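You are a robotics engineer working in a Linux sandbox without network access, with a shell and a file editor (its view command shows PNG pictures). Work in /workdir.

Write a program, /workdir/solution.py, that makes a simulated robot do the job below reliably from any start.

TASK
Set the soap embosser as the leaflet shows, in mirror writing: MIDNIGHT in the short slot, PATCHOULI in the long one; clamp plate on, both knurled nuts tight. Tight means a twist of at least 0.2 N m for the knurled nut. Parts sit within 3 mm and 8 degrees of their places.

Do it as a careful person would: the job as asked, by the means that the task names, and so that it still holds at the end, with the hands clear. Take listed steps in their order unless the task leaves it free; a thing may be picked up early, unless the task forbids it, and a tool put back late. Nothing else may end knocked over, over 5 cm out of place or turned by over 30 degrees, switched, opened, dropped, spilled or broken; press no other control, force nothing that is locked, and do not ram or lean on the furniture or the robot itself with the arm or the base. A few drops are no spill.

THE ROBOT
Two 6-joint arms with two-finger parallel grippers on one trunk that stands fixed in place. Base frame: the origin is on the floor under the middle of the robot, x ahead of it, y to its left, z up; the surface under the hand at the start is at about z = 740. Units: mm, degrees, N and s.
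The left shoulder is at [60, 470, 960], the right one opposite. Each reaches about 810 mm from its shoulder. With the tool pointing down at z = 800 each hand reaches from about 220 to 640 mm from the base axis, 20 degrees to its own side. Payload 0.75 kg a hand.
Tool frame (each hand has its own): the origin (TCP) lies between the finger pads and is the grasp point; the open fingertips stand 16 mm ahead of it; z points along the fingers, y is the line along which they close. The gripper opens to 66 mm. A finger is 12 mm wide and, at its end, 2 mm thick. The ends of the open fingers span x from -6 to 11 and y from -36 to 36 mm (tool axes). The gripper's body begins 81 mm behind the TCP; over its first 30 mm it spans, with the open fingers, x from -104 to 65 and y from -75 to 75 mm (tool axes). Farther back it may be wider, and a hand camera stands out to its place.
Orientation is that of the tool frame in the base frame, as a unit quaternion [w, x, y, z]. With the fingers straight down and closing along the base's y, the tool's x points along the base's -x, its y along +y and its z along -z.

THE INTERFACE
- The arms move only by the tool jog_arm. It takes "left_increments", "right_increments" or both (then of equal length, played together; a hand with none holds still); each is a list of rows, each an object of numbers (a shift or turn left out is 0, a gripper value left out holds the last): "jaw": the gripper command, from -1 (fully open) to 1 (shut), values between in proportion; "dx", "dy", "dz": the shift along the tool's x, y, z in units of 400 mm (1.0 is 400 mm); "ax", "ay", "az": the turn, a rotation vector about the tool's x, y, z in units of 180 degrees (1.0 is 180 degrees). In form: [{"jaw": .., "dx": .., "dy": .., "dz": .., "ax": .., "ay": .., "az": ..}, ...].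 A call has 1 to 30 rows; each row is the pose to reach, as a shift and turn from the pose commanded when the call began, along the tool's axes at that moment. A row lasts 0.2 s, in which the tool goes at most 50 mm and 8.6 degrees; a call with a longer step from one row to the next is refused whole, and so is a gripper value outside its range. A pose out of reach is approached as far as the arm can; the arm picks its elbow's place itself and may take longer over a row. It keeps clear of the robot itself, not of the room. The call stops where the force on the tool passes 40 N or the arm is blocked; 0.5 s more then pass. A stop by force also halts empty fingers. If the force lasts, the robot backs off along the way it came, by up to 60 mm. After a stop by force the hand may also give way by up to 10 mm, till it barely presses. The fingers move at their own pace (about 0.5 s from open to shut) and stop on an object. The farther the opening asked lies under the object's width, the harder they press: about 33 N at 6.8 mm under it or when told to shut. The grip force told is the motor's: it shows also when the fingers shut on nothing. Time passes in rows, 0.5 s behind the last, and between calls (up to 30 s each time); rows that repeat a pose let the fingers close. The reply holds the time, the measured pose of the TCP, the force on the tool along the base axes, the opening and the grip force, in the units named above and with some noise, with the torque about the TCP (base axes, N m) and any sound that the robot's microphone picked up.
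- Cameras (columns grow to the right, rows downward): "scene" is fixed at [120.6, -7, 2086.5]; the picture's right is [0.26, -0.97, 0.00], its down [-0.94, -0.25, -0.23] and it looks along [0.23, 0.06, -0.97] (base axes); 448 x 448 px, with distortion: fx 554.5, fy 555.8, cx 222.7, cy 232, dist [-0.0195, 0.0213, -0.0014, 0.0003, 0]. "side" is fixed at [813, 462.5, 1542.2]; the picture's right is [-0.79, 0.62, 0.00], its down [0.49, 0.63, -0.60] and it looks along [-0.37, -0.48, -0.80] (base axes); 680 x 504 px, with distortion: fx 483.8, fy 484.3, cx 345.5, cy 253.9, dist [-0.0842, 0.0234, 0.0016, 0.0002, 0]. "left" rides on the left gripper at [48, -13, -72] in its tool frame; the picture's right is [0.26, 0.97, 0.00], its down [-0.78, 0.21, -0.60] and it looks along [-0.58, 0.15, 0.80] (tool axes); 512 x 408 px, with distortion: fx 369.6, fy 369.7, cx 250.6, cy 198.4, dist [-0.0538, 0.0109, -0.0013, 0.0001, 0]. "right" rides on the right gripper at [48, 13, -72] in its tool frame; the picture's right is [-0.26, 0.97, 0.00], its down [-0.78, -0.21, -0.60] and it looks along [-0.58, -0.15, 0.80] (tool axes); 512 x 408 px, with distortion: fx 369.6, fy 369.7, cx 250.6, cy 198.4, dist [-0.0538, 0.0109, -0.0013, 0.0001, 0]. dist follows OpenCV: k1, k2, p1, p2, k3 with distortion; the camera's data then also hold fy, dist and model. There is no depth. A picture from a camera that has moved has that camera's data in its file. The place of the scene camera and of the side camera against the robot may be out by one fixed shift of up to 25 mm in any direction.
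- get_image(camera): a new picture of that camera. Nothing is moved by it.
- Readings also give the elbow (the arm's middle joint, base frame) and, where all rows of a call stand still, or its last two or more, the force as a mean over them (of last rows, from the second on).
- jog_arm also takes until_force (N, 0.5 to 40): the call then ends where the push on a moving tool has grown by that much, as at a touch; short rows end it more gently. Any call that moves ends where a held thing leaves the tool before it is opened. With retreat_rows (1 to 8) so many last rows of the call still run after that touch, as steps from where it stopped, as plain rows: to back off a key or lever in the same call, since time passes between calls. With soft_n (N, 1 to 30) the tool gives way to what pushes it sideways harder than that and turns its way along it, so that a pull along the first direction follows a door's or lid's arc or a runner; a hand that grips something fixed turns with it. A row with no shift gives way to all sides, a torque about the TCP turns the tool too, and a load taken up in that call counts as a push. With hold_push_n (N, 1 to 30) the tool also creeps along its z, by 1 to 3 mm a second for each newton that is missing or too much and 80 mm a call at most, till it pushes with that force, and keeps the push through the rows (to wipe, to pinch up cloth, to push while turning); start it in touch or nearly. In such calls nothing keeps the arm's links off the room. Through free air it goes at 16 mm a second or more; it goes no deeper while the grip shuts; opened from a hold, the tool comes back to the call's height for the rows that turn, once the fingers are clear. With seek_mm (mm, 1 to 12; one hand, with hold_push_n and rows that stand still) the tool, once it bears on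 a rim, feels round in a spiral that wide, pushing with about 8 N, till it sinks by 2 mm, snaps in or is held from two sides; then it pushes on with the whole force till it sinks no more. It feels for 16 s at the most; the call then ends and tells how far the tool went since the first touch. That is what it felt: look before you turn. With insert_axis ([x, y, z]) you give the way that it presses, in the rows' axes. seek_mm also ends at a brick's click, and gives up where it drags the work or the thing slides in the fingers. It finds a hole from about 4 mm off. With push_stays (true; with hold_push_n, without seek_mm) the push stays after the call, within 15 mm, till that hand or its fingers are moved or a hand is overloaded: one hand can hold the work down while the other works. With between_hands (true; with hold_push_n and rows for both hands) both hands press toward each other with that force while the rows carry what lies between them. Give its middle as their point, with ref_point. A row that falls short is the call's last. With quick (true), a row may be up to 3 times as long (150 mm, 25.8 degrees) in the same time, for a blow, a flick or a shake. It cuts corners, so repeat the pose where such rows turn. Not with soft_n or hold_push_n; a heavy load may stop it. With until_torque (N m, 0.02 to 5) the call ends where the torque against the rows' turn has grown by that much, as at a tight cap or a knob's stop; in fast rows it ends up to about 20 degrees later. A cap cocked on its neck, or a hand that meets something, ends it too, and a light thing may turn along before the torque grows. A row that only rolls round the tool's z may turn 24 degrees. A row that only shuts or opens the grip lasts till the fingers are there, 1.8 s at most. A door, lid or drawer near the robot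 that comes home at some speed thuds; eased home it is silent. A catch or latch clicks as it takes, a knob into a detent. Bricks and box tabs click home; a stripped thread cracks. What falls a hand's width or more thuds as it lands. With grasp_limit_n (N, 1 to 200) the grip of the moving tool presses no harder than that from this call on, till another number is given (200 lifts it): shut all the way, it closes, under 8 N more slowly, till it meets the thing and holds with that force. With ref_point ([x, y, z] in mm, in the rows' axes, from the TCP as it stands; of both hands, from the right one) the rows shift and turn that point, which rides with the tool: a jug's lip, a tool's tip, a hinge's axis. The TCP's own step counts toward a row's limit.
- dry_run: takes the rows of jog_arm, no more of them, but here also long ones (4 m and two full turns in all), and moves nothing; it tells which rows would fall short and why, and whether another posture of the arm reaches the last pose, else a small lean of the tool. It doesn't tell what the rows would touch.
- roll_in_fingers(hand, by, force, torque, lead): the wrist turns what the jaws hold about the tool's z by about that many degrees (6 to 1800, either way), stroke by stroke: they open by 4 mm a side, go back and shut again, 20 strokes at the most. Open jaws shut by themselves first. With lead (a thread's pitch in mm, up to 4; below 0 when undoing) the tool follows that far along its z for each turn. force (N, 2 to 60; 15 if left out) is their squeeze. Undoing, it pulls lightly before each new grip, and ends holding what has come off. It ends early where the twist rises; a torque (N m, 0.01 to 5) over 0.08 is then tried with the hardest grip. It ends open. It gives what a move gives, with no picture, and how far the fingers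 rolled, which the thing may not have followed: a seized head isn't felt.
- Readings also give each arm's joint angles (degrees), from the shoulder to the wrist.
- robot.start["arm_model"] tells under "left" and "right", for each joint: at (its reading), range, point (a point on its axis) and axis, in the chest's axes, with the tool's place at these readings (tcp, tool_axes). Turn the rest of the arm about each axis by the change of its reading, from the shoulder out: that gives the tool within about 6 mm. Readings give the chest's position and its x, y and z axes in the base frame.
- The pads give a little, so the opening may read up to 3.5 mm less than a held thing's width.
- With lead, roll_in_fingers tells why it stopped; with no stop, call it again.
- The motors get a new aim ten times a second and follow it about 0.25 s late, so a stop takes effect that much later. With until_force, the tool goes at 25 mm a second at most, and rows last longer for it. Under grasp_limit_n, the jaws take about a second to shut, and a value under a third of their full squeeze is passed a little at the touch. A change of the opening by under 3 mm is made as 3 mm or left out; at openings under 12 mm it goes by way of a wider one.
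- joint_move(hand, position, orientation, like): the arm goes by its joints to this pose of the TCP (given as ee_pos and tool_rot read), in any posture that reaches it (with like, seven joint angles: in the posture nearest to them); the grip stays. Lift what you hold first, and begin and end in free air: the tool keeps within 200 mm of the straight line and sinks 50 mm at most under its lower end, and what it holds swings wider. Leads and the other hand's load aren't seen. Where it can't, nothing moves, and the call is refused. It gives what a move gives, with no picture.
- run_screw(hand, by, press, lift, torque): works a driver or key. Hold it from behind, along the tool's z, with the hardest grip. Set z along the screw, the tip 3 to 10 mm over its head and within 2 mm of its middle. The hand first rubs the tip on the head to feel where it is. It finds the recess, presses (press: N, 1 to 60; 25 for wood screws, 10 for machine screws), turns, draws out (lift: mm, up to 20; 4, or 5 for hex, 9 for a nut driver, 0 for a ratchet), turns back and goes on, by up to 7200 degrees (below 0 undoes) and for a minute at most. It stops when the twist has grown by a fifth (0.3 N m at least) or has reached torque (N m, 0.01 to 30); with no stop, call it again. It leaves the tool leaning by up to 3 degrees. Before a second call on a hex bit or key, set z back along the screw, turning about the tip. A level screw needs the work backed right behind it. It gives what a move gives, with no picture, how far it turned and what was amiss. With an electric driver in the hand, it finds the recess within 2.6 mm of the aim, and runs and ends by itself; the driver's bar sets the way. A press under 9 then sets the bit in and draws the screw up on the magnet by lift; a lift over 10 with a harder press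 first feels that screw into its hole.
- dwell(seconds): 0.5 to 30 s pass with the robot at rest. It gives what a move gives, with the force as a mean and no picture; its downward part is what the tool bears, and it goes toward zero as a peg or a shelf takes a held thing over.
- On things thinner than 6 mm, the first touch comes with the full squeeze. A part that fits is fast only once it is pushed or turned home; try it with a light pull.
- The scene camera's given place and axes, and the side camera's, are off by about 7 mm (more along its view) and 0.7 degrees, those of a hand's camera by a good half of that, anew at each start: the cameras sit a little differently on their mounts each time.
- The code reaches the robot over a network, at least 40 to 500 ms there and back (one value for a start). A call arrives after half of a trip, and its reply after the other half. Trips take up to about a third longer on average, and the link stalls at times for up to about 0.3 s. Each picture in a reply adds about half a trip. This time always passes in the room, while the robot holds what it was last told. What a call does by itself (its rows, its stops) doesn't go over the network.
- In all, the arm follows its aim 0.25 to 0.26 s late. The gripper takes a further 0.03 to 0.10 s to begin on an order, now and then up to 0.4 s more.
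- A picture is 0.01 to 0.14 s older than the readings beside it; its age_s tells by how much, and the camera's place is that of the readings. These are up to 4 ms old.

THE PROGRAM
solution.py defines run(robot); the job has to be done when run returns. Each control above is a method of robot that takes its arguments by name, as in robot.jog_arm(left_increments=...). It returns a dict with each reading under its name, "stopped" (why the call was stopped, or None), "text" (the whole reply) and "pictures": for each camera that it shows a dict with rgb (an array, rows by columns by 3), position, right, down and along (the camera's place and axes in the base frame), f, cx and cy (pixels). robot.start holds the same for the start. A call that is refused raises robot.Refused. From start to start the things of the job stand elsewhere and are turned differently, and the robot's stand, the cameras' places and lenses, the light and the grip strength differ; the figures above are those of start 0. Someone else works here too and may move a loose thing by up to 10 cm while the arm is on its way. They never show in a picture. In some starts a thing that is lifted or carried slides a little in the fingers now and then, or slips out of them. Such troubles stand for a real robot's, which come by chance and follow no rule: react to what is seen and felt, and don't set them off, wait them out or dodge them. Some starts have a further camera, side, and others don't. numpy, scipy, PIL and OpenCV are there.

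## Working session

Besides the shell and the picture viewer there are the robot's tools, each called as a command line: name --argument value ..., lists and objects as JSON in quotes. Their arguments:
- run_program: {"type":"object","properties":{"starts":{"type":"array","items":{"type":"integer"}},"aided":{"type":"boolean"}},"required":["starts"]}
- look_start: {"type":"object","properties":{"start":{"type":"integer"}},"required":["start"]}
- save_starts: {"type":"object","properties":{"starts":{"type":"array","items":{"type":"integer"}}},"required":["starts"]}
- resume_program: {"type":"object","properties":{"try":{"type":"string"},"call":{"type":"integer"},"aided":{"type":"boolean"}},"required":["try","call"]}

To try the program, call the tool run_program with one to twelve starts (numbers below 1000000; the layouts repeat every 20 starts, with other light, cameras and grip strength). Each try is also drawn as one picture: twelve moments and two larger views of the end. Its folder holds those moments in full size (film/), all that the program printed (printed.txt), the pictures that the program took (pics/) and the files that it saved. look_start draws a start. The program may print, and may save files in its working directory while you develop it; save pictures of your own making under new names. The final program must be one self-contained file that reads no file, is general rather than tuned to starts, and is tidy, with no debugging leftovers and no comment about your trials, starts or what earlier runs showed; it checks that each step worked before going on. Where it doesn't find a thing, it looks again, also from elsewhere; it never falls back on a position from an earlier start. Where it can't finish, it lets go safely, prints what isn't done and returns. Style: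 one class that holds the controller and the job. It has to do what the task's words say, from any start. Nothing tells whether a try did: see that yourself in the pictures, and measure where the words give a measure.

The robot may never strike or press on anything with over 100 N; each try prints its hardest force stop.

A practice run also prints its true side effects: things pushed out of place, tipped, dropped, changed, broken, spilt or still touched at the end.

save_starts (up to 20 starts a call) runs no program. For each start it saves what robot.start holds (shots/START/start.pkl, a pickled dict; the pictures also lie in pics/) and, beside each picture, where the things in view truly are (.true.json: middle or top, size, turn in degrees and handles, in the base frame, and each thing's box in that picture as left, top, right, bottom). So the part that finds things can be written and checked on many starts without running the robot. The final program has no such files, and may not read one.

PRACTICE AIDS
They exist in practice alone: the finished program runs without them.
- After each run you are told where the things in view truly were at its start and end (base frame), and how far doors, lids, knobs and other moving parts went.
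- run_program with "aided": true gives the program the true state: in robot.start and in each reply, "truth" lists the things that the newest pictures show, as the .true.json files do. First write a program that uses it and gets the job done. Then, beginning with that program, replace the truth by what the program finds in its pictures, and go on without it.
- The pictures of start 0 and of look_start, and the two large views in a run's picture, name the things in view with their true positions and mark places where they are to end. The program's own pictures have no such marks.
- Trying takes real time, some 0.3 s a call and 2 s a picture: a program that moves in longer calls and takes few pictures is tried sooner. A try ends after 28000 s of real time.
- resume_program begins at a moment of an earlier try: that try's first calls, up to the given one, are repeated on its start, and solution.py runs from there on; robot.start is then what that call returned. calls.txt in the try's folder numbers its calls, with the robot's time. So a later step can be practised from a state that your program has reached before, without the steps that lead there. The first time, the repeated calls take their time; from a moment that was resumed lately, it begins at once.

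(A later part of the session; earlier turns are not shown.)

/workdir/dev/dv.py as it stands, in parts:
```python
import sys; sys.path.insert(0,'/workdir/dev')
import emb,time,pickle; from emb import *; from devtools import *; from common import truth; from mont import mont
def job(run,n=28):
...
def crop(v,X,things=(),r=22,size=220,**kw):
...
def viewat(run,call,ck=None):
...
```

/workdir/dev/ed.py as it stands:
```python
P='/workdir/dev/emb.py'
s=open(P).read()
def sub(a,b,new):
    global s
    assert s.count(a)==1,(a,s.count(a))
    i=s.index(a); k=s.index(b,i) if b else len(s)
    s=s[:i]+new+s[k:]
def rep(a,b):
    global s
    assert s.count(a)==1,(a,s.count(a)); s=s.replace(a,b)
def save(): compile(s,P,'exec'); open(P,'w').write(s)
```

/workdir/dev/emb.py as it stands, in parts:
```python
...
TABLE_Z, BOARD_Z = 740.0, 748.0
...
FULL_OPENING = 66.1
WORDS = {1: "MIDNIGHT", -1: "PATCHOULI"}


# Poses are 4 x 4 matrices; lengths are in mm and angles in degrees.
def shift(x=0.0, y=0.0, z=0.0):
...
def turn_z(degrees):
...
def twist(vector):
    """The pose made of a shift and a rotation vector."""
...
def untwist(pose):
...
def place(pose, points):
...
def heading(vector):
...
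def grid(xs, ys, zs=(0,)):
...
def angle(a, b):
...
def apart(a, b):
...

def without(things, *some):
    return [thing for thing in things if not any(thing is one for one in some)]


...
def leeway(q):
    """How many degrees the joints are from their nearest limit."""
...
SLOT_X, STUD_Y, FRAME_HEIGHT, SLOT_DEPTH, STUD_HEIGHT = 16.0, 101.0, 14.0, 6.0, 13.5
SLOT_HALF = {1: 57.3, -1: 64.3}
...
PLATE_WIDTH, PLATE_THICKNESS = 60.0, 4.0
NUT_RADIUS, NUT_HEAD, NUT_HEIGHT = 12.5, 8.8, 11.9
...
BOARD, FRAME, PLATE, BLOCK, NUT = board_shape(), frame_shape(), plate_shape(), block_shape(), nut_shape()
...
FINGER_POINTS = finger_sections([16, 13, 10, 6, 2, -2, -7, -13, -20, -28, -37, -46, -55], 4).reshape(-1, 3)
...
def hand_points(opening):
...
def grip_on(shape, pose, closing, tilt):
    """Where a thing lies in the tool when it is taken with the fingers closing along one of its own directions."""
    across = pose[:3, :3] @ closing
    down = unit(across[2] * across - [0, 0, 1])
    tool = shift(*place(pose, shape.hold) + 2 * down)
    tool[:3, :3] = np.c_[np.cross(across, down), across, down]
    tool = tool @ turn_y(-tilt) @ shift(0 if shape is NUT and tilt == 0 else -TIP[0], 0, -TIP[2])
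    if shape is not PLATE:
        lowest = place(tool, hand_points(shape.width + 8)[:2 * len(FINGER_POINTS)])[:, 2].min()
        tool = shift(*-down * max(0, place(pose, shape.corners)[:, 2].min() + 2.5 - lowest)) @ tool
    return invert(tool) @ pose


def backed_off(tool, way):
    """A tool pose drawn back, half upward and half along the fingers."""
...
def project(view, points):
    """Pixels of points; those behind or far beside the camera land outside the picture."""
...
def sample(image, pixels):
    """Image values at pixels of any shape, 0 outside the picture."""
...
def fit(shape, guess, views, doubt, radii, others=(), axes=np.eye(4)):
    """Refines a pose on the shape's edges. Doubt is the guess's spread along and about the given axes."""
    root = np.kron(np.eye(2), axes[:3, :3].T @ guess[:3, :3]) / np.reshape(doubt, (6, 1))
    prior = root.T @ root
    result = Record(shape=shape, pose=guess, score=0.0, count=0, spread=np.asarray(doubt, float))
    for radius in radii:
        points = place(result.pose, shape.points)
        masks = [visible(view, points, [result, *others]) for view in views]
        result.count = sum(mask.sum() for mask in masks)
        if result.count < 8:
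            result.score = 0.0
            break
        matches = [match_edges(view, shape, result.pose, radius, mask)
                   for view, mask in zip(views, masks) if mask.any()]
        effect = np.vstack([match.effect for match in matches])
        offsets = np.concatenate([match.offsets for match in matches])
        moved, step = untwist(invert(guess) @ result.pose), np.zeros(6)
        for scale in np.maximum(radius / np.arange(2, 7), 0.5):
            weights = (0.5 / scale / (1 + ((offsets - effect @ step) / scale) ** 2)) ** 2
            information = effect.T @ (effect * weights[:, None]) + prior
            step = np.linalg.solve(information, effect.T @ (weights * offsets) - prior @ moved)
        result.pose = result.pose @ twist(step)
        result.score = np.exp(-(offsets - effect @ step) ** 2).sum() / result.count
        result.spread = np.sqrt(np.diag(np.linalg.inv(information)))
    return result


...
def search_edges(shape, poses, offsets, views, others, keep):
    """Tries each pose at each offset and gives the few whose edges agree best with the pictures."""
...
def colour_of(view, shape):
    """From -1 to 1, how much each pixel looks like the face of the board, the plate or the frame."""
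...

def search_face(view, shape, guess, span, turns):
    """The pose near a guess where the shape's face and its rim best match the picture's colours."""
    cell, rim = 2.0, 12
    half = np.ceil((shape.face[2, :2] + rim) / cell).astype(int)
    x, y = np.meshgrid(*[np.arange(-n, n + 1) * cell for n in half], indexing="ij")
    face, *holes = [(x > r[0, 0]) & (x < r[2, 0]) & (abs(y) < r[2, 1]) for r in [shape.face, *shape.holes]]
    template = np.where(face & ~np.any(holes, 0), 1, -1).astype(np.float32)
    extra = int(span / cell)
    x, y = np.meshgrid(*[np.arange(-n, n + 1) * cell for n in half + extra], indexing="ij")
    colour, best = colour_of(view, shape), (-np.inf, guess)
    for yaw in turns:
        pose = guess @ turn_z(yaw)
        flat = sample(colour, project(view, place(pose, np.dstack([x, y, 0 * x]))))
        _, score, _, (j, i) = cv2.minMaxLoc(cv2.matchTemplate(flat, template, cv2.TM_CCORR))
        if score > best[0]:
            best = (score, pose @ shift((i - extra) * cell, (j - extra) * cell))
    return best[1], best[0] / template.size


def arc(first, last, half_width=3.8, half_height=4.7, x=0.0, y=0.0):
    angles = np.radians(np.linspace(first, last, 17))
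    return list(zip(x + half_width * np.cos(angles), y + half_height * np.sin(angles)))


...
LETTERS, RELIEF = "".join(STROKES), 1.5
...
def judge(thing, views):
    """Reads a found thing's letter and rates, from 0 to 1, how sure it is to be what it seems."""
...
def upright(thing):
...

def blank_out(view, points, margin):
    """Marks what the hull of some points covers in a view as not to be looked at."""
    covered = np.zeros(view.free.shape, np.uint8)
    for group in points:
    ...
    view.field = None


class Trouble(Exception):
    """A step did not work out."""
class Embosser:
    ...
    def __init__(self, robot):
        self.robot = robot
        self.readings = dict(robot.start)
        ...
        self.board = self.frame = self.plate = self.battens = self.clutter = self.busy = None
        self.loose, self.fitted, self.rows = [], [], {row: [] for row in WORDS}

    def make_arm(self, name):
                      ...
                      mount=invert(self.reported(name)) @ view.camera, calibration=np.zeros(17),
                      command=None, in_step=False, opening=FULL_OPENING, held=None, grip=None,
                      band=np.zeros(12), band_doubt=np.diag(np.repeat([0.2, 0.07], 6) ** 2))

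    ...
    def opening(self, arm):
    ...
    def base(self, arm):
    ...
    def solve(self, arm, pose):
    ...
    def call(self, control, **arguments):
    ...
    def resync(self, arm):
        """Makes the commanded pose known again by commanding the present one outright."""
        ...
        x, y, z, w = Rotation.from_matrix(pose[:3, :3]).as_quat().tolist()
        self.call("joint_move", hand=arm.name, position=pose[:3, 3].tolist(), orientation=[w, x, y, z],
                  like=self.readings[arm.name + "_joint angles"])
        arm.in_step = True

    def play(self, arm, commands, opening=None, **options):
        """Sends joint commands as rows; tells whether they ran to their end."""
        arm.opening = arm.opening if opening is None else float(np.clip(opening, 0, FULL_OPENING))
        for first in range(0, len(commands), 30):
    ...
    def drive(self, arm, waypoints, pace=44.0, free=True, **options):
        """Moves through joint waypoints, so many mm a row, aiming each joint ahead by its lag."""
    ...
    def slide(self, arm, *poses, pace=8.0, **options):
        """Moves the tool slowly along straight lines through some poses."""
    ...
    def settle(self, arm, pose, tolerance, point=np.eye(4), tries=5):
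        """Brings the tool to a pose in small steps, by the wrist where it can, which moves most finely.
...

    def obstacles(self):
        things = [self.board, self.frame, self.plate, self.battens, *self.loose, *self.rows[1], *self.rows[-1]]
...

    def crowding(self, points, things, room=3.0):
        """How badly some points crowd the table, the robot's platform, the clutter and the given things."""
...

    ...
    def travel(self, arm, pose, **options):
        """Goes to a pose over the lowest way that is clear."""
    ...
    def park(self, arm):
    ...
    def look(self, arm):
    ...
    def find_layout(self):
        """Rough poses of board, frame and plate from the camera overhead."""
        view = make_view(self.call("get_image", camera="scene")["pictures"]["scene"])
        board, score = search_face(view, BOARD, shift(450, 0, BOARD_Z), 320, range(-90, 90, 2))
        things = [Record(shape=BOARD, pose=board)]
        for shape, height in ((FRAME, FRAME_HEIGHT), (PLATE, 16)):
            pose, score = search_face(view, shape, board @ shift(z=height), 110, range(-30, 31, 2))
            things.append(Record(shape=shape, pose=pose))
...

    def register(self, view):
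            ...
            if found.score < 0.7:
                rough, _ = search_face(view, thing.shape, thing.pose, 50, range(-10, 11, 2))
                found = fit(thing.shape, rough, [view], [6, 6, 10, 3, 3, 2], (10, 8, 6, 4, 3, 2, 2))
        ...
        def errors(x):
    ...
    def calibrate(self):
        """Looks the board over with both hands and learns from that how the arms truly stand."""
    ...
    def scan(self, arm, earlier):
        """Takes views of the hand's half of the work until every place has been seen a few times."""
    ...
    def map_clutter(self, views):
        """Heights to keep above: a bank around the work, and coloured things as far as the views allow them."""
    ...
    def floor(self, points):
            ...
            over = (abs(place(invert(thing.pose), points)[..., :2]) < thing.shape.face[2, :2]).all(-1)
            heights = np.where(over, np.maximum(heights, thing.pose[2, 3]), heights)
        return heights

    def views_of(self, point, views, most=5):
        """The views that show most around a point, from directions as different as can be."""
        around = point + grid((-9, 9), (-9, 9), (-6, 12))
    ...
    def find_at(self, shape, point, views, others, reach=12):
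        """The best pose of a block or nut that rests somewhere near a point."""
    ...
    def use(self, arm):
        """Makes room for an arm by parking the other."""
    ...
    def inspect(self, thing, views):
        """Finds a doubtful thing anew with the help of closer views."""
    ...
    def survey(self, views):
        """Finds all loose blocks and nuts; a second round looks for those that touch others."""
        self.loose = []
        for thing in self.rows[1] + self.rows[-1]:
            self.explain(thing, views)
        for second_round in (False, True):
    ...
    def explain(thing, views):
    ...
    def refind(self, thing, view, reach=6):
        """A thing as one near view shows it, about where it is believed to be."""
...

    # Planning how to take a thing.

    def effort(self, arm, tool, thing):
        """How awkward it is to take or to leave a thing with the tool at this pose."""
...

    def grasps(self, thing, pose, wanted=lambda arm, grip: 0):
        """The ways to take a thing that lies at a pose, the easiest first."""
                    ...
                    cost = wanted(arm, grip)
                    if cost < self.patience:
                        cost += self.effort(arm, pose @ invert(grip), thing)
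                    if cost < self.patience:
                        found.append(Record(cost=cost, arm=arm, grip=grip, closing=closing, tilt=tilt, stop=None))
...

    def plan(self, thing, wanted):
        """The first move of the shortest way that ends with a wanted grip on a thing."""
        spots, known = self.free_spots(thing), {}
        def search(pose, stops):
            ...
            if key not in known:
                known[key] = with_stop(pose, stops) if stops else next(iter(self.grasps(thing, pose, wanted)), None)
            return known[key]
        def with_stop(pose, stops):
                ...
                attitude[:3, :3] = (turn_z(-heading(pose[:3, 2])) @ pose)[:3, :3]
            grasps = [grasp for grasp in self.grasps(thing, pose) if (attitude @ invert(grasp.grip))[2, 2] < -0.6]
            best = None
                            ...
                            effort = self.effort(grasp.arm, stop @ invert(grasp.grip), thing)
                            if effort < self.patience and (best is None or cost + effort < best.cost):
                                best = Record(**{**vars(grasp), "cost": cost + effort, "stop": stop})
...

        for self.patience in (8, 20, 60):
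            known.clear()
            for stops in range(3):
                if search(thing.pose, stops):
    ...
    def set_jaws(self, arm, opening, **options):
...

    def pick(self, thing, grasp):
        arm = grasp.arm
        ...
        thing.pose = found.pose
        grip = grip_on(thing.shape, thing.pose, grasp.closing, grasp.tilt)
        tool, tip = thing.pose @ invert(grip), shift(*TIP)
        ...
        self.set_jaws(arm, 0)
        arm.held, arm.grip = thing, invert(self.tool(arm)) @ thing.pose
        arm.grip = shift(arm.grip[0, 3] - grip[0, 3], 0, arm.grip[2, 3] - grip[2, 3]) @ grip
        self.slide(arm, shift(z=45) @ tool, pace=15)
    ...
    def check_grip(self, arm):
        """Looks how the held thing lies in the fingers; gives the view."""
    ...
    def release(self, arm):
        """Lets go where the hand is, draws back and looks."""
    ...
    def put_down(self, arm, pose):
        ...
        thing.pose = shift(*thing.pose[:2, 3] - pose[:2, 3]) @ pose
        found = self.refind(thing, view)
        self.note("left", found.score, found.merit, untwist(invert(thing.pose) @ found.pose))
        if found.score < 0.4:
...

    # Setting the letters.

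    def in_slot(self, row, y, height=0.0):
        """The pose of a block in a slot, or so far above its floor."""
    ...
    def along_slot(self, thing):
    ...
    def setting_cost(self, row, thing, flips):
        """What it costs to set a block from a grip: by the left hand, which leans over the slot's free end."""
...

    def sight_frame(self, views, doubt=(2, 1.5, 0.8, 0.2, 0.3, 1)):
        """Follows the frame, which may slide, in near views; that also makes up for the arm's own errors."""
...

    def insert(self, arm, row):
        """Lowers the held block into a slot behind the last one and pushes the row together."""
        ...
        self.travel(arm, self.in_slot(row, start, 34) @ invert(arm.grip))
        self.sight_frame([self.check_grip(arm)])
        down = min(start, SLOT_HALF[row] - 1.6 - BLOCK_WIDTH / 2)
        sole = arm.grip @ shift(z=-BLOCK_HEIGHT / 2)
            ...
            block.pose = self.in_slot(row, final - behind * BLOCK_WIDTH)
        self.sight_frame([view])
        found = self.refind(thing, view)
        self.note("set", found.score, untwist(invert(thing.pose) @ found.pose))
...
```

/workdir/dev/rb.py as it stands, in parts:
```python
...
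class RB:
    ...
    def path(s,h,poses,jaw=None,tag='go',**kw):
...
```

View /workdir/v/a.png

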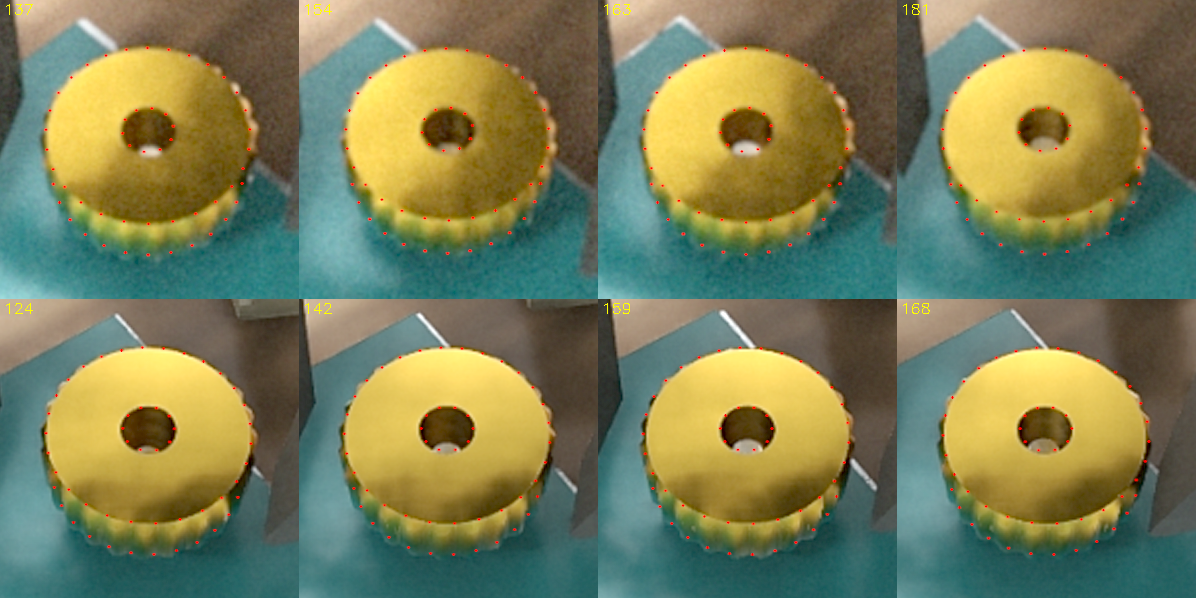

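```bash
cd /workdir; export OMP_NUM_THREADS=1; cp dev/emb.py dev/emb_013.py; cat > e.py <<'E'
import sys; sys.path.insert(0,'/workdir/dev')
from ed import *
sub('''def search_face(view, shape, guess, span, turns):''','''def arc(first''','''def search_face(views, shape, guess, span, turns):
    """The pose near a guess where the shape's face and its rim best match the pictures' colours."""
    cell, rim = 2.0, 12
    half = np.ceil((shape.face[2, :2] + rim) / cell).astype(int)
    x, y = np.meshgrid(*[np.arange(-n, n + 1) * cell for n in half], indexing="ij")
    face, *holes = [(x > r[0, 0]) & (x < r[2, 0]) & (abs(y) < r[2, 1]) for r in [shape.face, *shape.holes]]
    template = np.where(face & ~np.any(holes, 0), 1, -1).astype(np.float32)
    extra = int(span / cell)
    size = int(np.linalg.norm(half + extra))
    steps = np.arange(-size, size + 1) * cell
    points = place(guess, grid(steps, steps)).reshape(len(steps), -1, 3)
    pixels = [project(view, points) for view in views]
    colour = sum(sample(colour_of(view, shape), seen) for view, seen in zip(views, pixels))
    colour /= np.maximum(1, sum(sample(view.free, seen) for view, seen in zip(views, pixels)))
    window = grid(*[np.arange(-n, n + 1) for n in half + extra]).reshape(2 * (half[0] + extra) + 1, -1, 3)
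    results = []
    for yaw in turns:
        turned = sample(colour, place(turn_z(yaw), window)[..., 1::-1] + size)
        _, score, _, (j, i) = cv2.minMaxLoc(cv2.matchTemplate(turned, template, cv2.TM_CCORR))
        results.append((score, guess @ turn_z(yaw) @ shift((i - extra) * cell, (j - extra) * cell)))
    return max(results, key=lambda result: result[0])[1]


''')
rep('''        board, score = search_face(view, BOARD,''','''        board = search_face([view], BOARD,''')
rep('''            pose, score = search_face(view, shape,''','''            pose = search_face([view], shape,''')
rep('''rough, _ = search_face(view, thing.shape,''','''rough = search_face([view], thing.shape,''')
rep('''def without(things''','''def level(pose, height):
    """A pose laid flat at a height."""
    return shift(*pose[:2, 3], height) @ turn_z(heading(pose[:, 0]))


def without(things''')
rep('''def blank_out(view''','''def reading(thing):
    """The letter that a block has clearly been read as, if any."""
    if thing.letters is None:
        return None
    second, best = np.sort(thing.letters.max(1))[-2:]
    return LETTERS[thing.letters.max(1).argmax()] if best > max(0.72, second + 0.015) else None


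def blank_out(view''')
rep('''    if shape is not PLATE:
        lowest = place(tool, hand_points(shape.width + 8)[:2 * len(FINGER_POINTS)])[:, 2].min()
        tool = shift(*-down * max(0, place(pose, shape.corners)[:, 2].min() + 2.5 - lowest)) @ tool
    return invert(tool) @ pose
''','''    lowest = place(tool, hand_points(shape.width + 8)[:2 * len(FINGER_POINTS)])[:, 2].min()
    limit = BOARD_Z + 0.3 if shape is PLATE else place(pose, shape.corners)[:, 2].min() + 2.5
    return invert(shift(*-down * max(0, limit - lowest)) @ tool) @ pose
''')
rep('''        self.loose, self.fitted, self.rows = [], [], {row: [] for row in WORDS}''','''        self.loose, self.rows, self.plate_on = [], {row: [] for row in WORDS}, False''')
rep('''opening=FULL_OPENING, held=None, grip=None,''','''opening=FULL_OPENING, held=None, grip=None, source=None, nut=None,''')
rep('''        self.call("joint_move", hand=arm.name, position=pose[:3, 3].tolist(), orientation=[w, x, y, z],
                  like=self.readings[arm.name + "_joint angles"])
        arm.in_step = True
''','''        try:
            self.call("joint_move", hand=arm.name, position=pose[:3, 3].tolist(), orientation=[w, x, y, z],
                      like=self.readings[arm.name + "_joint angles"])
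        except self.robot.Refused:
            arm.command = q
        arm.in_step = True
''')
sub('''    def obstacles(self):''','''    def crowding''','''    def fitted(self):
        """The blocks in the slots and the nuts on the studs."""
        return self.rows[1] + self.rows[-1] + [arm.nut for arm in self.arms.values() if arm.nut]

    def obstacles(self):
        return [thing for thing in (self.board, self.frame, self.plate, self.battens) if thing] + self.loose + self.fitted()

''')
rep('''            heights = np.where(over, np.maximum(heights, thing.pose[2, 3]), heights)
        return heights
''','''            heights = np.where(over, np.maximum(heights, thing.pose[2, 3]), heights)
        x, y, _ = np.moveaxis(place(invert(self.frame.pose), points), -1, 0)
        sunk = (abs(abs(x) - SLOT_X) < 5) & (abs(y) < SLOT_HALF[1] - 5) & (not self.plate_on)
        return heights - SLOT_DEPTH * sunk
''')
rep('''        for thing in self.rows[1] + self.rows[-1]:
            self.explain(thing, views)''','''        for thing in self.fitted():
            self.explain(thing, views)''')
rep('''    # Planning how to take a thing.
''','''    def move_frame(self, pose):
        """Notes a new pose of the frame and of all that sits on it."""
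        move = pose @ invert(self.frame.pose)
        for thing in self.fitted() + [self.plate] * self.plate_on:
            thing.pose = move @ thing.pose
        self.frame.pose = pose

    def relocate(self, thing, views, heights, freedom):
        """Board, frame or plate as the views show it: where it was, or else where its colours lead."""
        others = without([self.frame, self.plate], thing) + self.fitted()
        guesses = [thing.pose] + [search_face(views, thing.shape, level(thing.pose, height), 130, range(-44, 45, 2))
                                  for height in heights]
        doubt = [6, 6, 2 * freedom, freedom, freedom, 3]
        return max((fit(thing.shape, level(guess, guess[2, 3] if freedom > 1 else heights[0]), views, doubt,
                        (14, 10, 7, 5, 3, 2), others) for guess in guesses), key=lambda found: found.score).pose

    def look_again(self):
        """Looks all over the work once more and finds everything anew."""
        views = []
        for arm in self.arms.values():
            self.use(arm)
            views += self.scan(arm, views)
        board = self.relocate(self.board, views, [BOARD_Z], 0.01)
        self.battens.pose, self.board.pose = board @ invert(self.board.pose) @ self.battens.pose, board
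        if self.plate_on:
            plate = self.relocate(self.plate, views, [BOARD_Z + FRAME_HEIGHT + PLATE_THICKNESS], 0.01)
            self.move_frame(plate @ shift(z=-PLATE_THICKNESS))
        else:
            self.plate.pose = self.relocate(self.plate, views, BOARD_Z + np.array([6, 18, 34]), 5)
            self.move_frame(self.relocate(self.frame, views, [BOARD_Z + FRAME_HEIGHT], 0.01))
        self.survey(views)

    # Planning how to take a thing.
''')
rep('''def grasps(self, thing, pose, wanted=lambda arm, grip: 0):''','''def grasps(self, thing, pose, patience, wanted=lambda arm, grip: 0):''')
rep('''                    if cost < self.patience:
                        cost += self.effort(arm, pose @ invert(grip), thing)
                    if cost < self.patience:''','''                    if cost < patience:
                        cost += self.effort(arm, pose @ invert(grip), thing)
                    if cost < patience:''')
rep('''    def plan(self, thing, wanted):
        """The first move of the shortest way that ends with a wanted grip on a thing."""''','''    def plan(self, thing, wanted, stop_counts=(0, 1, 2)):
        """The first move of the shortest way that ends with a wanted grip on a thing."""''')
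rep('''next(iter(self.grasps(thing, pose, wanted)), None)''','''[*self.grasps(thing, pose, patience, wanted), None][0]''')
rep('''self.grasps(thing, pose) if (attitude''','''self.grasps(thing, pose, patience) if (attitude''')
rep('''if effort < self.patience and''','''if effort < patience and''')
rep('''        for self.patience in (8, 20, 60):
            known.clear()
            for stops in range(3):''','''        for patience in (8, 20, 60):
            known.clear()
            for stops in stop_counts:''')
sub('''    def pick(self, thing, grasp):''','''        grip = grip_on(thing.shape, thing.pose, grasp.closing, grasp.tilt)''','''    def confirm(self, thing, view):
        """Takes over a thing's pose from a near view, and its letter too if that is clear."""
        found = self.refind(thing, view)
        self.note("confirm", found.score, found.count, reading(found), untwist(invert(thing.pose) @ found.pose))
        if found.score < 0.4:
            raise Trouble("it is not where it should be")
        thing.pose = found.pose
        if reading(found):
            thing.letters = found.letters

    def approach(self, thing, grasp):
        self.use(grasp.arm)
        self.travel(grasp.arm, backed_off(thing.pose @ invert(grasp.grip), 38), opening=FULL_OPENING)
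        self.confirm(thing, self.look(grasp.arm))

    def pick(self, thing, grasp):
        arm = grasp.arm
''')
rep('''        arm.held, arm.grip = thing, invert(self.tool(arm)) @ thing.pose
''','''        arm.held, arm.source, arm.grip = thing, thing.pose, invert(self.tool(arm)) @ thing.pose
''')
sub('''        found = self.refind(thing, view)
        self.note("left",''','''    # Setting the letters.''','''        self.confirm(thing, view)

    def free_hand(self, arm):
        """Puts back what a hand holds, lets go of what it grips and draws it out of the work."""
        if not arm.in_step:
            self.resync(arm)
        if arm.held and self.opening(arm) > 4:
            tool = shift(z=1) @ arm.source @ invert(arm.grip)
            self.travel(arm, shift(z=35) @ tool)
            self.slide(arm, tool, free=False)
            self.release(arm)
        arm.held = None
        if self.tool(arm)[2, 3] < 815:
            self.set_jaws(arm, self.opening(arm) + 10)
            self.slide(arm, backed_off(self.tool(arm), 40))
        self.set_jaws(arm, FULL_OPENING)
        self.park(arm)

    def clear(self, base):
        """Sets aside whatever lies loose on the frame or on the plate."""
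        for thing in sorted(self.loose, key=lambda thing: -thing.pose[1, 3]):
            if (abs(place(invert(base.pose), thing.pose[:3, 3])[:2]) < base.shape.face[2, :2]).all():
                grasp = self.plan(thing, lambda arm, grip: 0, (1, 2))
                self.approach(thing, grasp)
                self.pick(thing, grasp)
                self.put_down(grasp.arm, grasp.stop)

''')
sub('''    def sight_frame(self, views, doubt''','''    def insert(self''','''    def sight_frame(self, view):
        """Follows the frame, which may slide, in a near view; that also makes up for the arm's own errors."""
        others = [other for other in without(self.obstacles(), self.frame, self.board)
                  if apart(other.pose, self.frame.pose) < 170]
        guess = level(self.frame.pose, BOARD_Z + FRAME_HEIGHT)
        found = fit(FRAME, guess, [view], (2, 1.5, 0.8, 0.2, 0.3, 1), (8, 5, 3, 2), others)
        self.note("frame", found.score, found.count, untwist(invert(self.frame.pose) @ found.pose), found.spread)
        if found.score < 0.5:
            raise Trouble("the frame is not where it was")
        self.move_frame(found.pose)

    def sits_right(self, row, index, view):
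        """Whether a view shows a block of a row down in its slot, and no other letter than the right one."""
        block, letter = self.rows[row][index], WORDS[row][index]
        others = without(self.obstacles(), block, self.board)
        guesses = [self.in_slot(row, self.along_slot(block) + along, height) for along in (-2, 0, 2, 4) for height in (0, 5)]
        found = max((fit(BLOCK, guess, [view], [1.5, 0.8, 1.5, 2, 2, 2], (4, 3, 2), others) for guess in guesses),
                    key=lambda found: found.score)
        judge(found, [view])
        miss = untwist(invert(self.in_slot(row, self.along_slot(found))) @ found.pose)
        self.note("sits", letter, found.score, found.count, reading(found), self.along_slot(found) - self.along_slot(block), miss)
        wrong = reading(found) and (reading(found) != letter or found.letters[LETTERS.index(letter)] @ [-1, 1] > 0.08)
        block.pose = self.in_slot(row, self.along_slot(found))
        return found.score > 0.35 and not wrong and (abs(miss) < [1, 2.2, 2.8, 5, 5, 7]).all()

''')
rep('''self.sight_frame([self.check_grip(arm)])
        down =''','''self.sight_frame(self.check_grip(arm))
        down =''')
sub('''        self.sight_frame([view])
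        found = self.refind(thing, view)''',None,'''        self.sight_frame(view)
        if not self.sits_right(row, len(self.rows[row]) - 1, view):
            self.rows[row].pop()
            raise Trouble("it does not sit right in its slot")

    def next_block(self, letter):
        """The handiest block with this letter, or else one whose letter has not been seen yet."""
        blocks = [thing for thing in self.loose if thing.shape is BLOCK]
        for thing in blocks:
            if not reading(thing) and upright(thing) and letter not in map(reading, blocks):
                vars(thing).update(vars(self.inspect(thing, [])))
        choices = [thing for thing in blocks if reading(thing) == letter]
        choices = choices or [thing for thing in blocks if not reading(thing) and not upright(thing)]
        if not choices:
            raise Trouble("no block with that letter was found")
        return max(choices, key=lambda thing: upright(thing) + thing.merit / 10)

    def set_letter(self, row):
        """Brings a row's next block into its slot, standing it up or turning it on the way if need be."""
        letter = WORDS[row][len(self.rows[row])]
        self.clear(self.frame)
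        for _ in range(20):
            thing = self.next_block(letter)
            known = reading(thing)
            flips = [180 * thing.letters[LETTERS.index(letter)].argmax()] if known and known not in "HINO" else [0, 180]
            grasp = self.plan(thing, self.setting_cost(row, thing, flips), (0, 1, 2) if known else (1, 2))
            self.note("plan", letter, known, upright(thing), grasp.arm.name, grasp.tilt, grasp.cost, grasp.stop is not None)
            self.approach(thing, grasp)
            if reading(thing) == known:
                self.pick(thing, grasp)
                if grasp.stop is None:
                    return self.insert(grasp.arm, row)
                self.put_down(grasp.arm, grasp.stop)
        raise Trouble("it took too many moves")

    def set_word(self, row):
        while len(self.rows[row]) < len(WORDS[row]):
            self.check(WORDS[row][len(self.rows[row])])
            self.persist(self.set_letter, row)

    # The plate.

    def on_frame(self, height=0.0):
        """The pose of the plate on the frame, or so far above its seat."""
        return self.frame.pose @ shift(z=PLATE_THICKNESS + height)

    def lower_plate(self, arm):
        """Lowers the held plate over the letters; tells whether they have come through its windows."""
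        def tool(height, aside=(0, 0)):
            return self.on_frame(height) @ shift(*aside) @ invert(arm.grip)

        def where():
            return untwist(invert(self.on_frame()) @ self.tool(arm) @ arm.grip)

        self.slide(arm, tool(38, (-75, 0)), pace=15)
        self.sight_frame(self.check_grip(arm))
        lowest = -place(invert(arm.grip), hand_points(PLATE_WIDTH))[:, 2].min() - PLATE_THICKNESS
        self.slide(arm, tool(38))
        for aside in ((0, 0), (0, 0), (1.2, 0), (-1.2, 0), (0, 1.5), (0, -1.5)):
            self.slide(arm, tool(26, aside))
            self.settle(arm, tool(25, aside), [0.45, 0.6, 1.5, 0.6, 1, 0.3], arm.grip, 8)
            self.note("over", aside, where())
            self.look(arm)
            for height in (14, lowest + 0.5):
                self.slide(arm, shift(z=max(height - where()[2], -12)) @ self.tool(arm), pace=3, free=False)
                self.note("down", height, where(), self.readings[arm.name + "_contact_force"])
                self.look(arm)
                if where()[2] > 17:
                    break
            else:
                return True
            self.slide(arm, tool(33))
            self.check_grip(arm)
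        return False

    def lay_plate(self):
        plate = self.plate

        def wanted(arm, grip):
            if leeway(self.solve(arm, self.on_frame(38) @ invert(grip))) < 4:
                return np.inf
            return self.effort(arm, self.on_frame(8) @ invert(grip), plate) + 8 * abs(grip[0, 2] + 0.35)

        self.clear(self.frame)
        self.clear(plate)
        for _ in range(3):
            grasp = self.plan(plate, wanted, [0])
            self.note("plate", grasp.arm.name, grasp.tilt, grasp.cost)
            self.approach(plate, grasp)
            self.pick(plate, grasp)
            if not self.lower_plate(grasp.arm):
                break
            view, held = self.release(grasp.arm), plate.pose
            found = max((fit(PLATE, guess, [view], [2, 2, 4, 2, 2, 1], (10, 7, 5, 3, 2), self.fitted())
                         for guess in (self.on_frame(), held)), key=lambda found: found.score)
            plate.pose = found.pose
            self.note("laid", found.score, found.count, untwist(invert(self.on_frame()) @ found.pose), found.spread)
            if found.score < 0.5:
                break
            if place(invert(self.on_frame()) @ found.pose, grid([0], (-STUD_Y, STUD_Y)))[:, 2].max() < 3:
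                self.move_frame(found.pose @ shift(z=-PLATE_THICKNESS))
                self.plate_on = True
                return
        raise Trouble("the plate did not go down over the letters")

    # The nuts. Each hand works the stud on its own side.

    def on_stud(self, arm, height):
        """The pose of a nut on a hand's stud, so far above its seat."""
        return self.on_frame(height + NUT_HEIGHT - NUT_HEAD / 2) @ shift(y=arm.side * STUD_Y)

    def turning_way(self, arm):
        """The grip on a nut and the span of yaw that give the longest strokes, clear of the other hand."""
        points, ways = hand_points(NUT.width + 12), []
        for tilt in (0, -12, 12, -20, 20, -28, 28, -34, 34):
            grip, runs, last = grip_on(NUT, np.eye(4), np.array([0, 1, 0]), tilt), [[]], None
            for yaw in np.arange(360, -361, -7.5):
                tool = self.on_stud(arm, 5) @ turn_z(yaw) @ invert(grip)
                q = self.solve(arm, tool)
                good = (min(leeway(q), leeway(self.solve(arm, shift(z=25) @ tool))) > 6
                        and (arm.side * place(invert(self.frame.pose) @ tool, points)[:, 1]).min() > 12)
                if not good or last is not None and abs(q - last).max() > 40:
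                    runs.append([])
                runs[-1] += [yaw] * bool(good)
                last = q
            run = max(runs, key=len)
            run = run[max(0, len(run) - 21) // 2:][:21]
            if len(run) > 2:
                ways.append(Record(grip=grip, first=run[0], last=run[-1], merit=len(run) - abs(tilt) / 4))
        if not ways:
            raise Trouble("the stud is out of reach")
        return max(ways, key=lambda way: way.merit)

    def fetch_nut(self, arm, way):
        """Takes a nut as it is to be turned, laying it flat or passing it over on the way if need be."""
        def wanted(hand, grip):
            return 0 if hand is arm and angle(grip[:3, 2], way.grip[:3, 2]) < 4 else np.inf

        nuts = [thing for thing in self.loose if thing.shape is NUT]
        if not nuts:
            raise Trouble("no nut was found")
        nut = max(nuts, key=lambda thing: arm.side * thing.pose[1, 3])
        for _ in range(5):
            grasp = self.plan(nut, wanted, (0, 1, 2) if nut.pose[2, 2] > 0.997 else (1, 2))
            self.note("plan", grasp.arm.name, grasp.tilt, grasp.cost, grasp.stop is not None, nut.pose[2, 2])
            self.approach(nut, grasp)
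            self.pick(nut, grasp)
            if grasp.stop is None:
                return nut
            self.put_down(grasp.arm, grasp.stop)
        raise Trouble("it took too many moves")

    def start_nut(self, arm):
        """Puts a nut on a hand's stud and gives it its first turn."""
        self.clear(self.plate)
        way, top = self.turning_way(arm), STUD_HEIGHT - PLATE_THICKNESS
        self.note("way", arm.name, way.first, way.last, way.grip[0, 2])
        nut = self.fetch_nut(arm, way)

        def grip():
            return shift(*arm.grip[:3, 3] - way.grip[:3, 3]) @ way.grip

        def tool(height, aside=(0, 0)):
            return self.on_stud(arm, height) @ shift(*aside) @ turn_z(way.first) @ invert(grip())

        def where():
            return (invert(self.on_stud(arm, 0)) @ self.tool(arm) @ grip())[:3, 3]

        self.travel(arm, tool(top + 25))
        found = self.refind(self.plate, self.check_grip(arm), 9)
        self.note("plate", found.score, found.count, untwist(invert(self.plate.pose) @ found.pose), found.spread)
        if found.score < 0.5:
            raise Trouble("the plate is not where it was")
        self.move_frame(found.pose @ shift(z=-PLATE_THICKNESS))
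        for aside in ((0, 0), (0, 0), (1.3, 0), (-1.3, 0), (0, 1.3), (0, -1.3)):
            self.slide(arm, tool(top + 3.5, aside))
            self.settle(arm, tool(top + 3, aside), [0.5, 0.5, 1.2, 1.5, 1.5, 3], grip())
            self.note("over", where())
            self.slide(arm, shift(z=top - 6 - where()[2]) @ self.tool(arm), pace=3, free=False)
            self.note("down", where(), self.readings[arm.name + "_contact_force"])
            if where()[2] < top - 2:
                break
            self.slide(arm, tool(top + 9))
        else:
            raise Trouble("the nut did not go onto its stud")
        self.loose = without(self.loose, nut)
        arm.nut = Record(shape=NUT, pose=self.on_stud(arm, where()[2]), seat=self.on_stud(arm, 0)[:3, 3],
                         way=way, drags=[], twist=0.0)
        self.swing(arm, way.last, (0, 0, -2))
        arm.held = None
        self.set_jaws(arm, NUT.width + 12)
        self.swing(arm, way.first)
        for _ in range(2):
            self.stroke(arm)
        self.slide(arm, backed_off(self.tool(arm), 30))

    def around_nut(self, arm, yaw):
        return arm.nut.pose @ turn_z(yaw) @ invert(arm.nut.way.grip)

    def sight_nut(self, arm):
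        """Looks where the nut under a hand stands by now."""
        nut, view, steps = arm.nut, self.look(arm), np.arange(-9, 9.1, 0.4)
        guess, = search_edges(NUT, [nut.pose], grid(steps, steps), [view], [], 1)
        found = max((fit(NUT, pose, [view], [1.5, 1.5, 1.5, 0.5, 0.5, 0.01], (6, 4, 3, 2))
                     for pose in (guess, nut.pose)), key=lambda found: found.score)
        self.note("nut", arm.name, found.score, found.pose[:3, 3] - nut.seat)
        if found.score < 0.4:
            raise Trouble("the nut is not on its stud")
        nut.pose = shift(*found.pose[:3, 3] - nut.pose[:3, 3]) @ nut.pose

    def reach_nut(self, arm, yaw):
        """Brings the open hand round its nut."""
        if apart(self.tool(arm), self.around_nut(arm, yaw)) < 12:
            self.set_jaws(arm, NUT.width + 12)
            self.swing(arm, yaw)
        else:
            self.travel(arm, backed_off(self.around_nut(arm, yaw), 30), opening=NUT.width + 14)
            self.sight_nut(arm)
            self.slide(arm, self.around_nut(arm, yaw))

    def grip_nut(self, arm, yaw):
        self.reach_nut(arm, yaw)
        self.sight_nut(arm)
        self.settle(arm, self.around_nut(arm, yaw), [1.3, 1.5, 1.5, 1.5, 1.5, 6], arm.nut.way.grip, 3)
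        self.set_jaws(arm, 0)
        if abs(self.opening(arm) - NUT.width + 1) > 2.5:
            raise Trouble("the fingers missed the nut")

    def swing(self, arm, yaw, drift=(0, 0, 0), pace=19.5, **options):
        """Turns a hand to a yaw about the axis on which it holds its nut; tells whether it got there."""
        if not arm.in_step:
            self.resync(arm)
        grip = arm.nut.way.grip
        axis = self.tool(arm) @ grip
        turn = (yaw - heading((invert(arm.nut.pose) @ axis)[:, 0]) + 180) % 360 - 180
        poses = [shift(*share * np.array(drift)) @ axis @ turn_z(share * turn) @ invert(grip)
                 for share in np.linspace(0, 1, 2 + int(abs(turn) / 7.7))[1:]]
        return abs(turn) < 1 or self.drive(arm, [self.solve(arm, pose) for pose in poses], pace, False, **options)

    def twist_felt(self, arm):
        return self.readings[arm.name + "_wrist_torque"][2]

    def stroke(self, arm):
        """Turns the nut on by one stroke, drawing a frame that has crept back; tells whether it ran freely."""
        nut = arm.nut
        self.grip_nut(arm, nut.way.first)
        crept = (nut.pose[:3, 3] - nut.seat) * [1, 1, 0]
        free = self.swing(arm, nut.way.last, (crept.clip(-3, 3) - crept).clip(-2, 2), until_torque=0.14)
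        self.note("stroke", free, self.opening(arm), 100 * self.twist_felt(arm), self.readings["stopped"])
        nut.drags += [self.twist_felt(arm)] * free
        self.set_jaws(arm, NUT.width + 12)
        return free

    def tighten(self, arm):
        """Turns the nut in small steps until it holds or the pads begin to slip; gives the greatest twist."""
        nut, twists = arm.nut, []
        first = min(nut.way.first, (nut.way.first + nut.way.last) / 2 + 16)
        self.grip_nut(arm, first)
        for step in range(1, 9):
            self.swing(arm, first - 4 * step, pace=8)
            twists.append(self.twist_felt(arm) - np.median(nut.drags or [0.1]))
            if twists[-1] > 0.36 or max(twists) > max(0.2, twists[-1] + 0.06):
                break
        self.note("tighten", self.opening(arm), 100 * np.median(nut.drags or [0.1]), 100 * np.array(twists))
        self.set_jaws(arm, NUT.width + 12)
        return max(twists)

    def screw_down(self, arm, helper):
        """Runs a nut down and tightens it, while the other hand steadies the frame by the other nut."""
        nut, way, twists = arm.nut, helper.nut.way, []
        self.grip_nut(helper, (way.first + way.last) / 2)
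        for _ in range(int(15 * 360 / (nut.way.first - nut.way.last))):
            if nut.twist < 0.15 and self.stroke(arm):
                continue
            nut.twist = self.tighten(arm)
            twists += [nut.twist] * int(nut.twist >= 0.15)
            if sum(twist > TIGHT + 0.04 for twist in twists) == 2 or len(twists) == 5:
                break
        self.set_jaws(helper, NUT.width + 12)
        if max(twists, default=0) < TIGHT:
            raise Trouble("the nut did not get tight")
        if nut.pose[2, 3] > nut.seat[2] + 3.5:
            raise Trouble("the nut has jammed above the plate")

    # The job.

    def note(self, *words):
        pass

    def check(self, *words):
        pass

    def start(self):
        for arm in self.arms.values():
            self.park(arm)
        self.find_layout()
        views = self.calibrate()
        self.map_clutter(views)
        self.survey(views)

    def persist(self, step, *arguments):
        """Does a step; after a mishap it frees the hands, looks at everything anew and tries again."""
        for _ in range(4):
            try:
                return step(*arguments)
            except Trouble as trouble:
                print(f"Looking again, as {trouble}.")
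                self.note("TROUBLE", trouble)
                self.check("trouble")
                for arm in self.arms.values():
                    self.free_hand(arm)
                self.look_again()
                self.note("found", *[reading(thing) or ("nut" if thing.shape is NUT else "?") for thing in self.loose])
        return step(*arguments)

    def work(self):
        left, right = self.arms["left"], self.arms["right"]
        for row in WORDS:
            self.set_word(row)
        self.check("plate")
        self.persist(self.lay_plate)
        for arm in (right, left):
            self.check("nut")
            self.persist(self.start_nut, arm)
        for arm, helper in ((right, left), (left, right), (right, left)):
            self.check("screw")
            self.persist(self.screw_down, arm, helper)
        for arm in (left, right):
            self.free_hand(arm)
''')
rep('''WORDS = {1: "MIDNIGHT", -1: "PATCHOULI"}
''','''WORDS = {1: "MIDNIGHT", -1: "PATCHOULI"}
TIGHT = 0.2
''')
rep('''    result = Record(shape=shape, pose=guess, score=0.0, count=0, spread=np.asarray(doubt, float))''','''    result = Record(shape=shape, pose=guess, score=0.0, count=0, spread=np.asarray(doubt, float), letters=None)''')
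save()
E
python3 e.py && cat > t.py <<'E'
import sys; sys.path.insert(0,'/workdir/dev')
from dv import *
j,v=viewat('010_start3',139); j.plate_on=False
for a in j.arms.values(): a.nut=None
t=[t for t in j.loose if t.shape is BLOCK and not upright(t)][0]; tool=j.tool(j.arms['left'])
X=place(tool,[3,0,55]); j.loose=[]
f=j.find_at(BLOCK,np.r_[X[:2],755],[v],j.obstacles(),20); print(f.score,f.count,f.merit,f.pose.round(2))
c=project(v,f.pose[:3,3]).astype(int); print(c,v.image[c[1]-3:c[1]+3,c[0]].T)
cv2.imwrite('v/a.png',crop(v,f.pose[:3,3],[f],r=35,size=420)[::-1,::-1])
E
python3 t.py
```

```text
0.6862943594488953 55 0.6291031628281539 [[ -0.01  -0.99  -0.16 374.97]
 [  0.01  -0.16   0.99 -92.76]
 [ -1.     0.     0.01 754.9 ]
 [  0.     0.     0.     1.  ]]
[218  87] [[247. 246. 247. 247. 246. 245.]
 [241. 239. 242. 245. 248. 244.]
 [238. 235. 240. 240. 239. 240.]]
```

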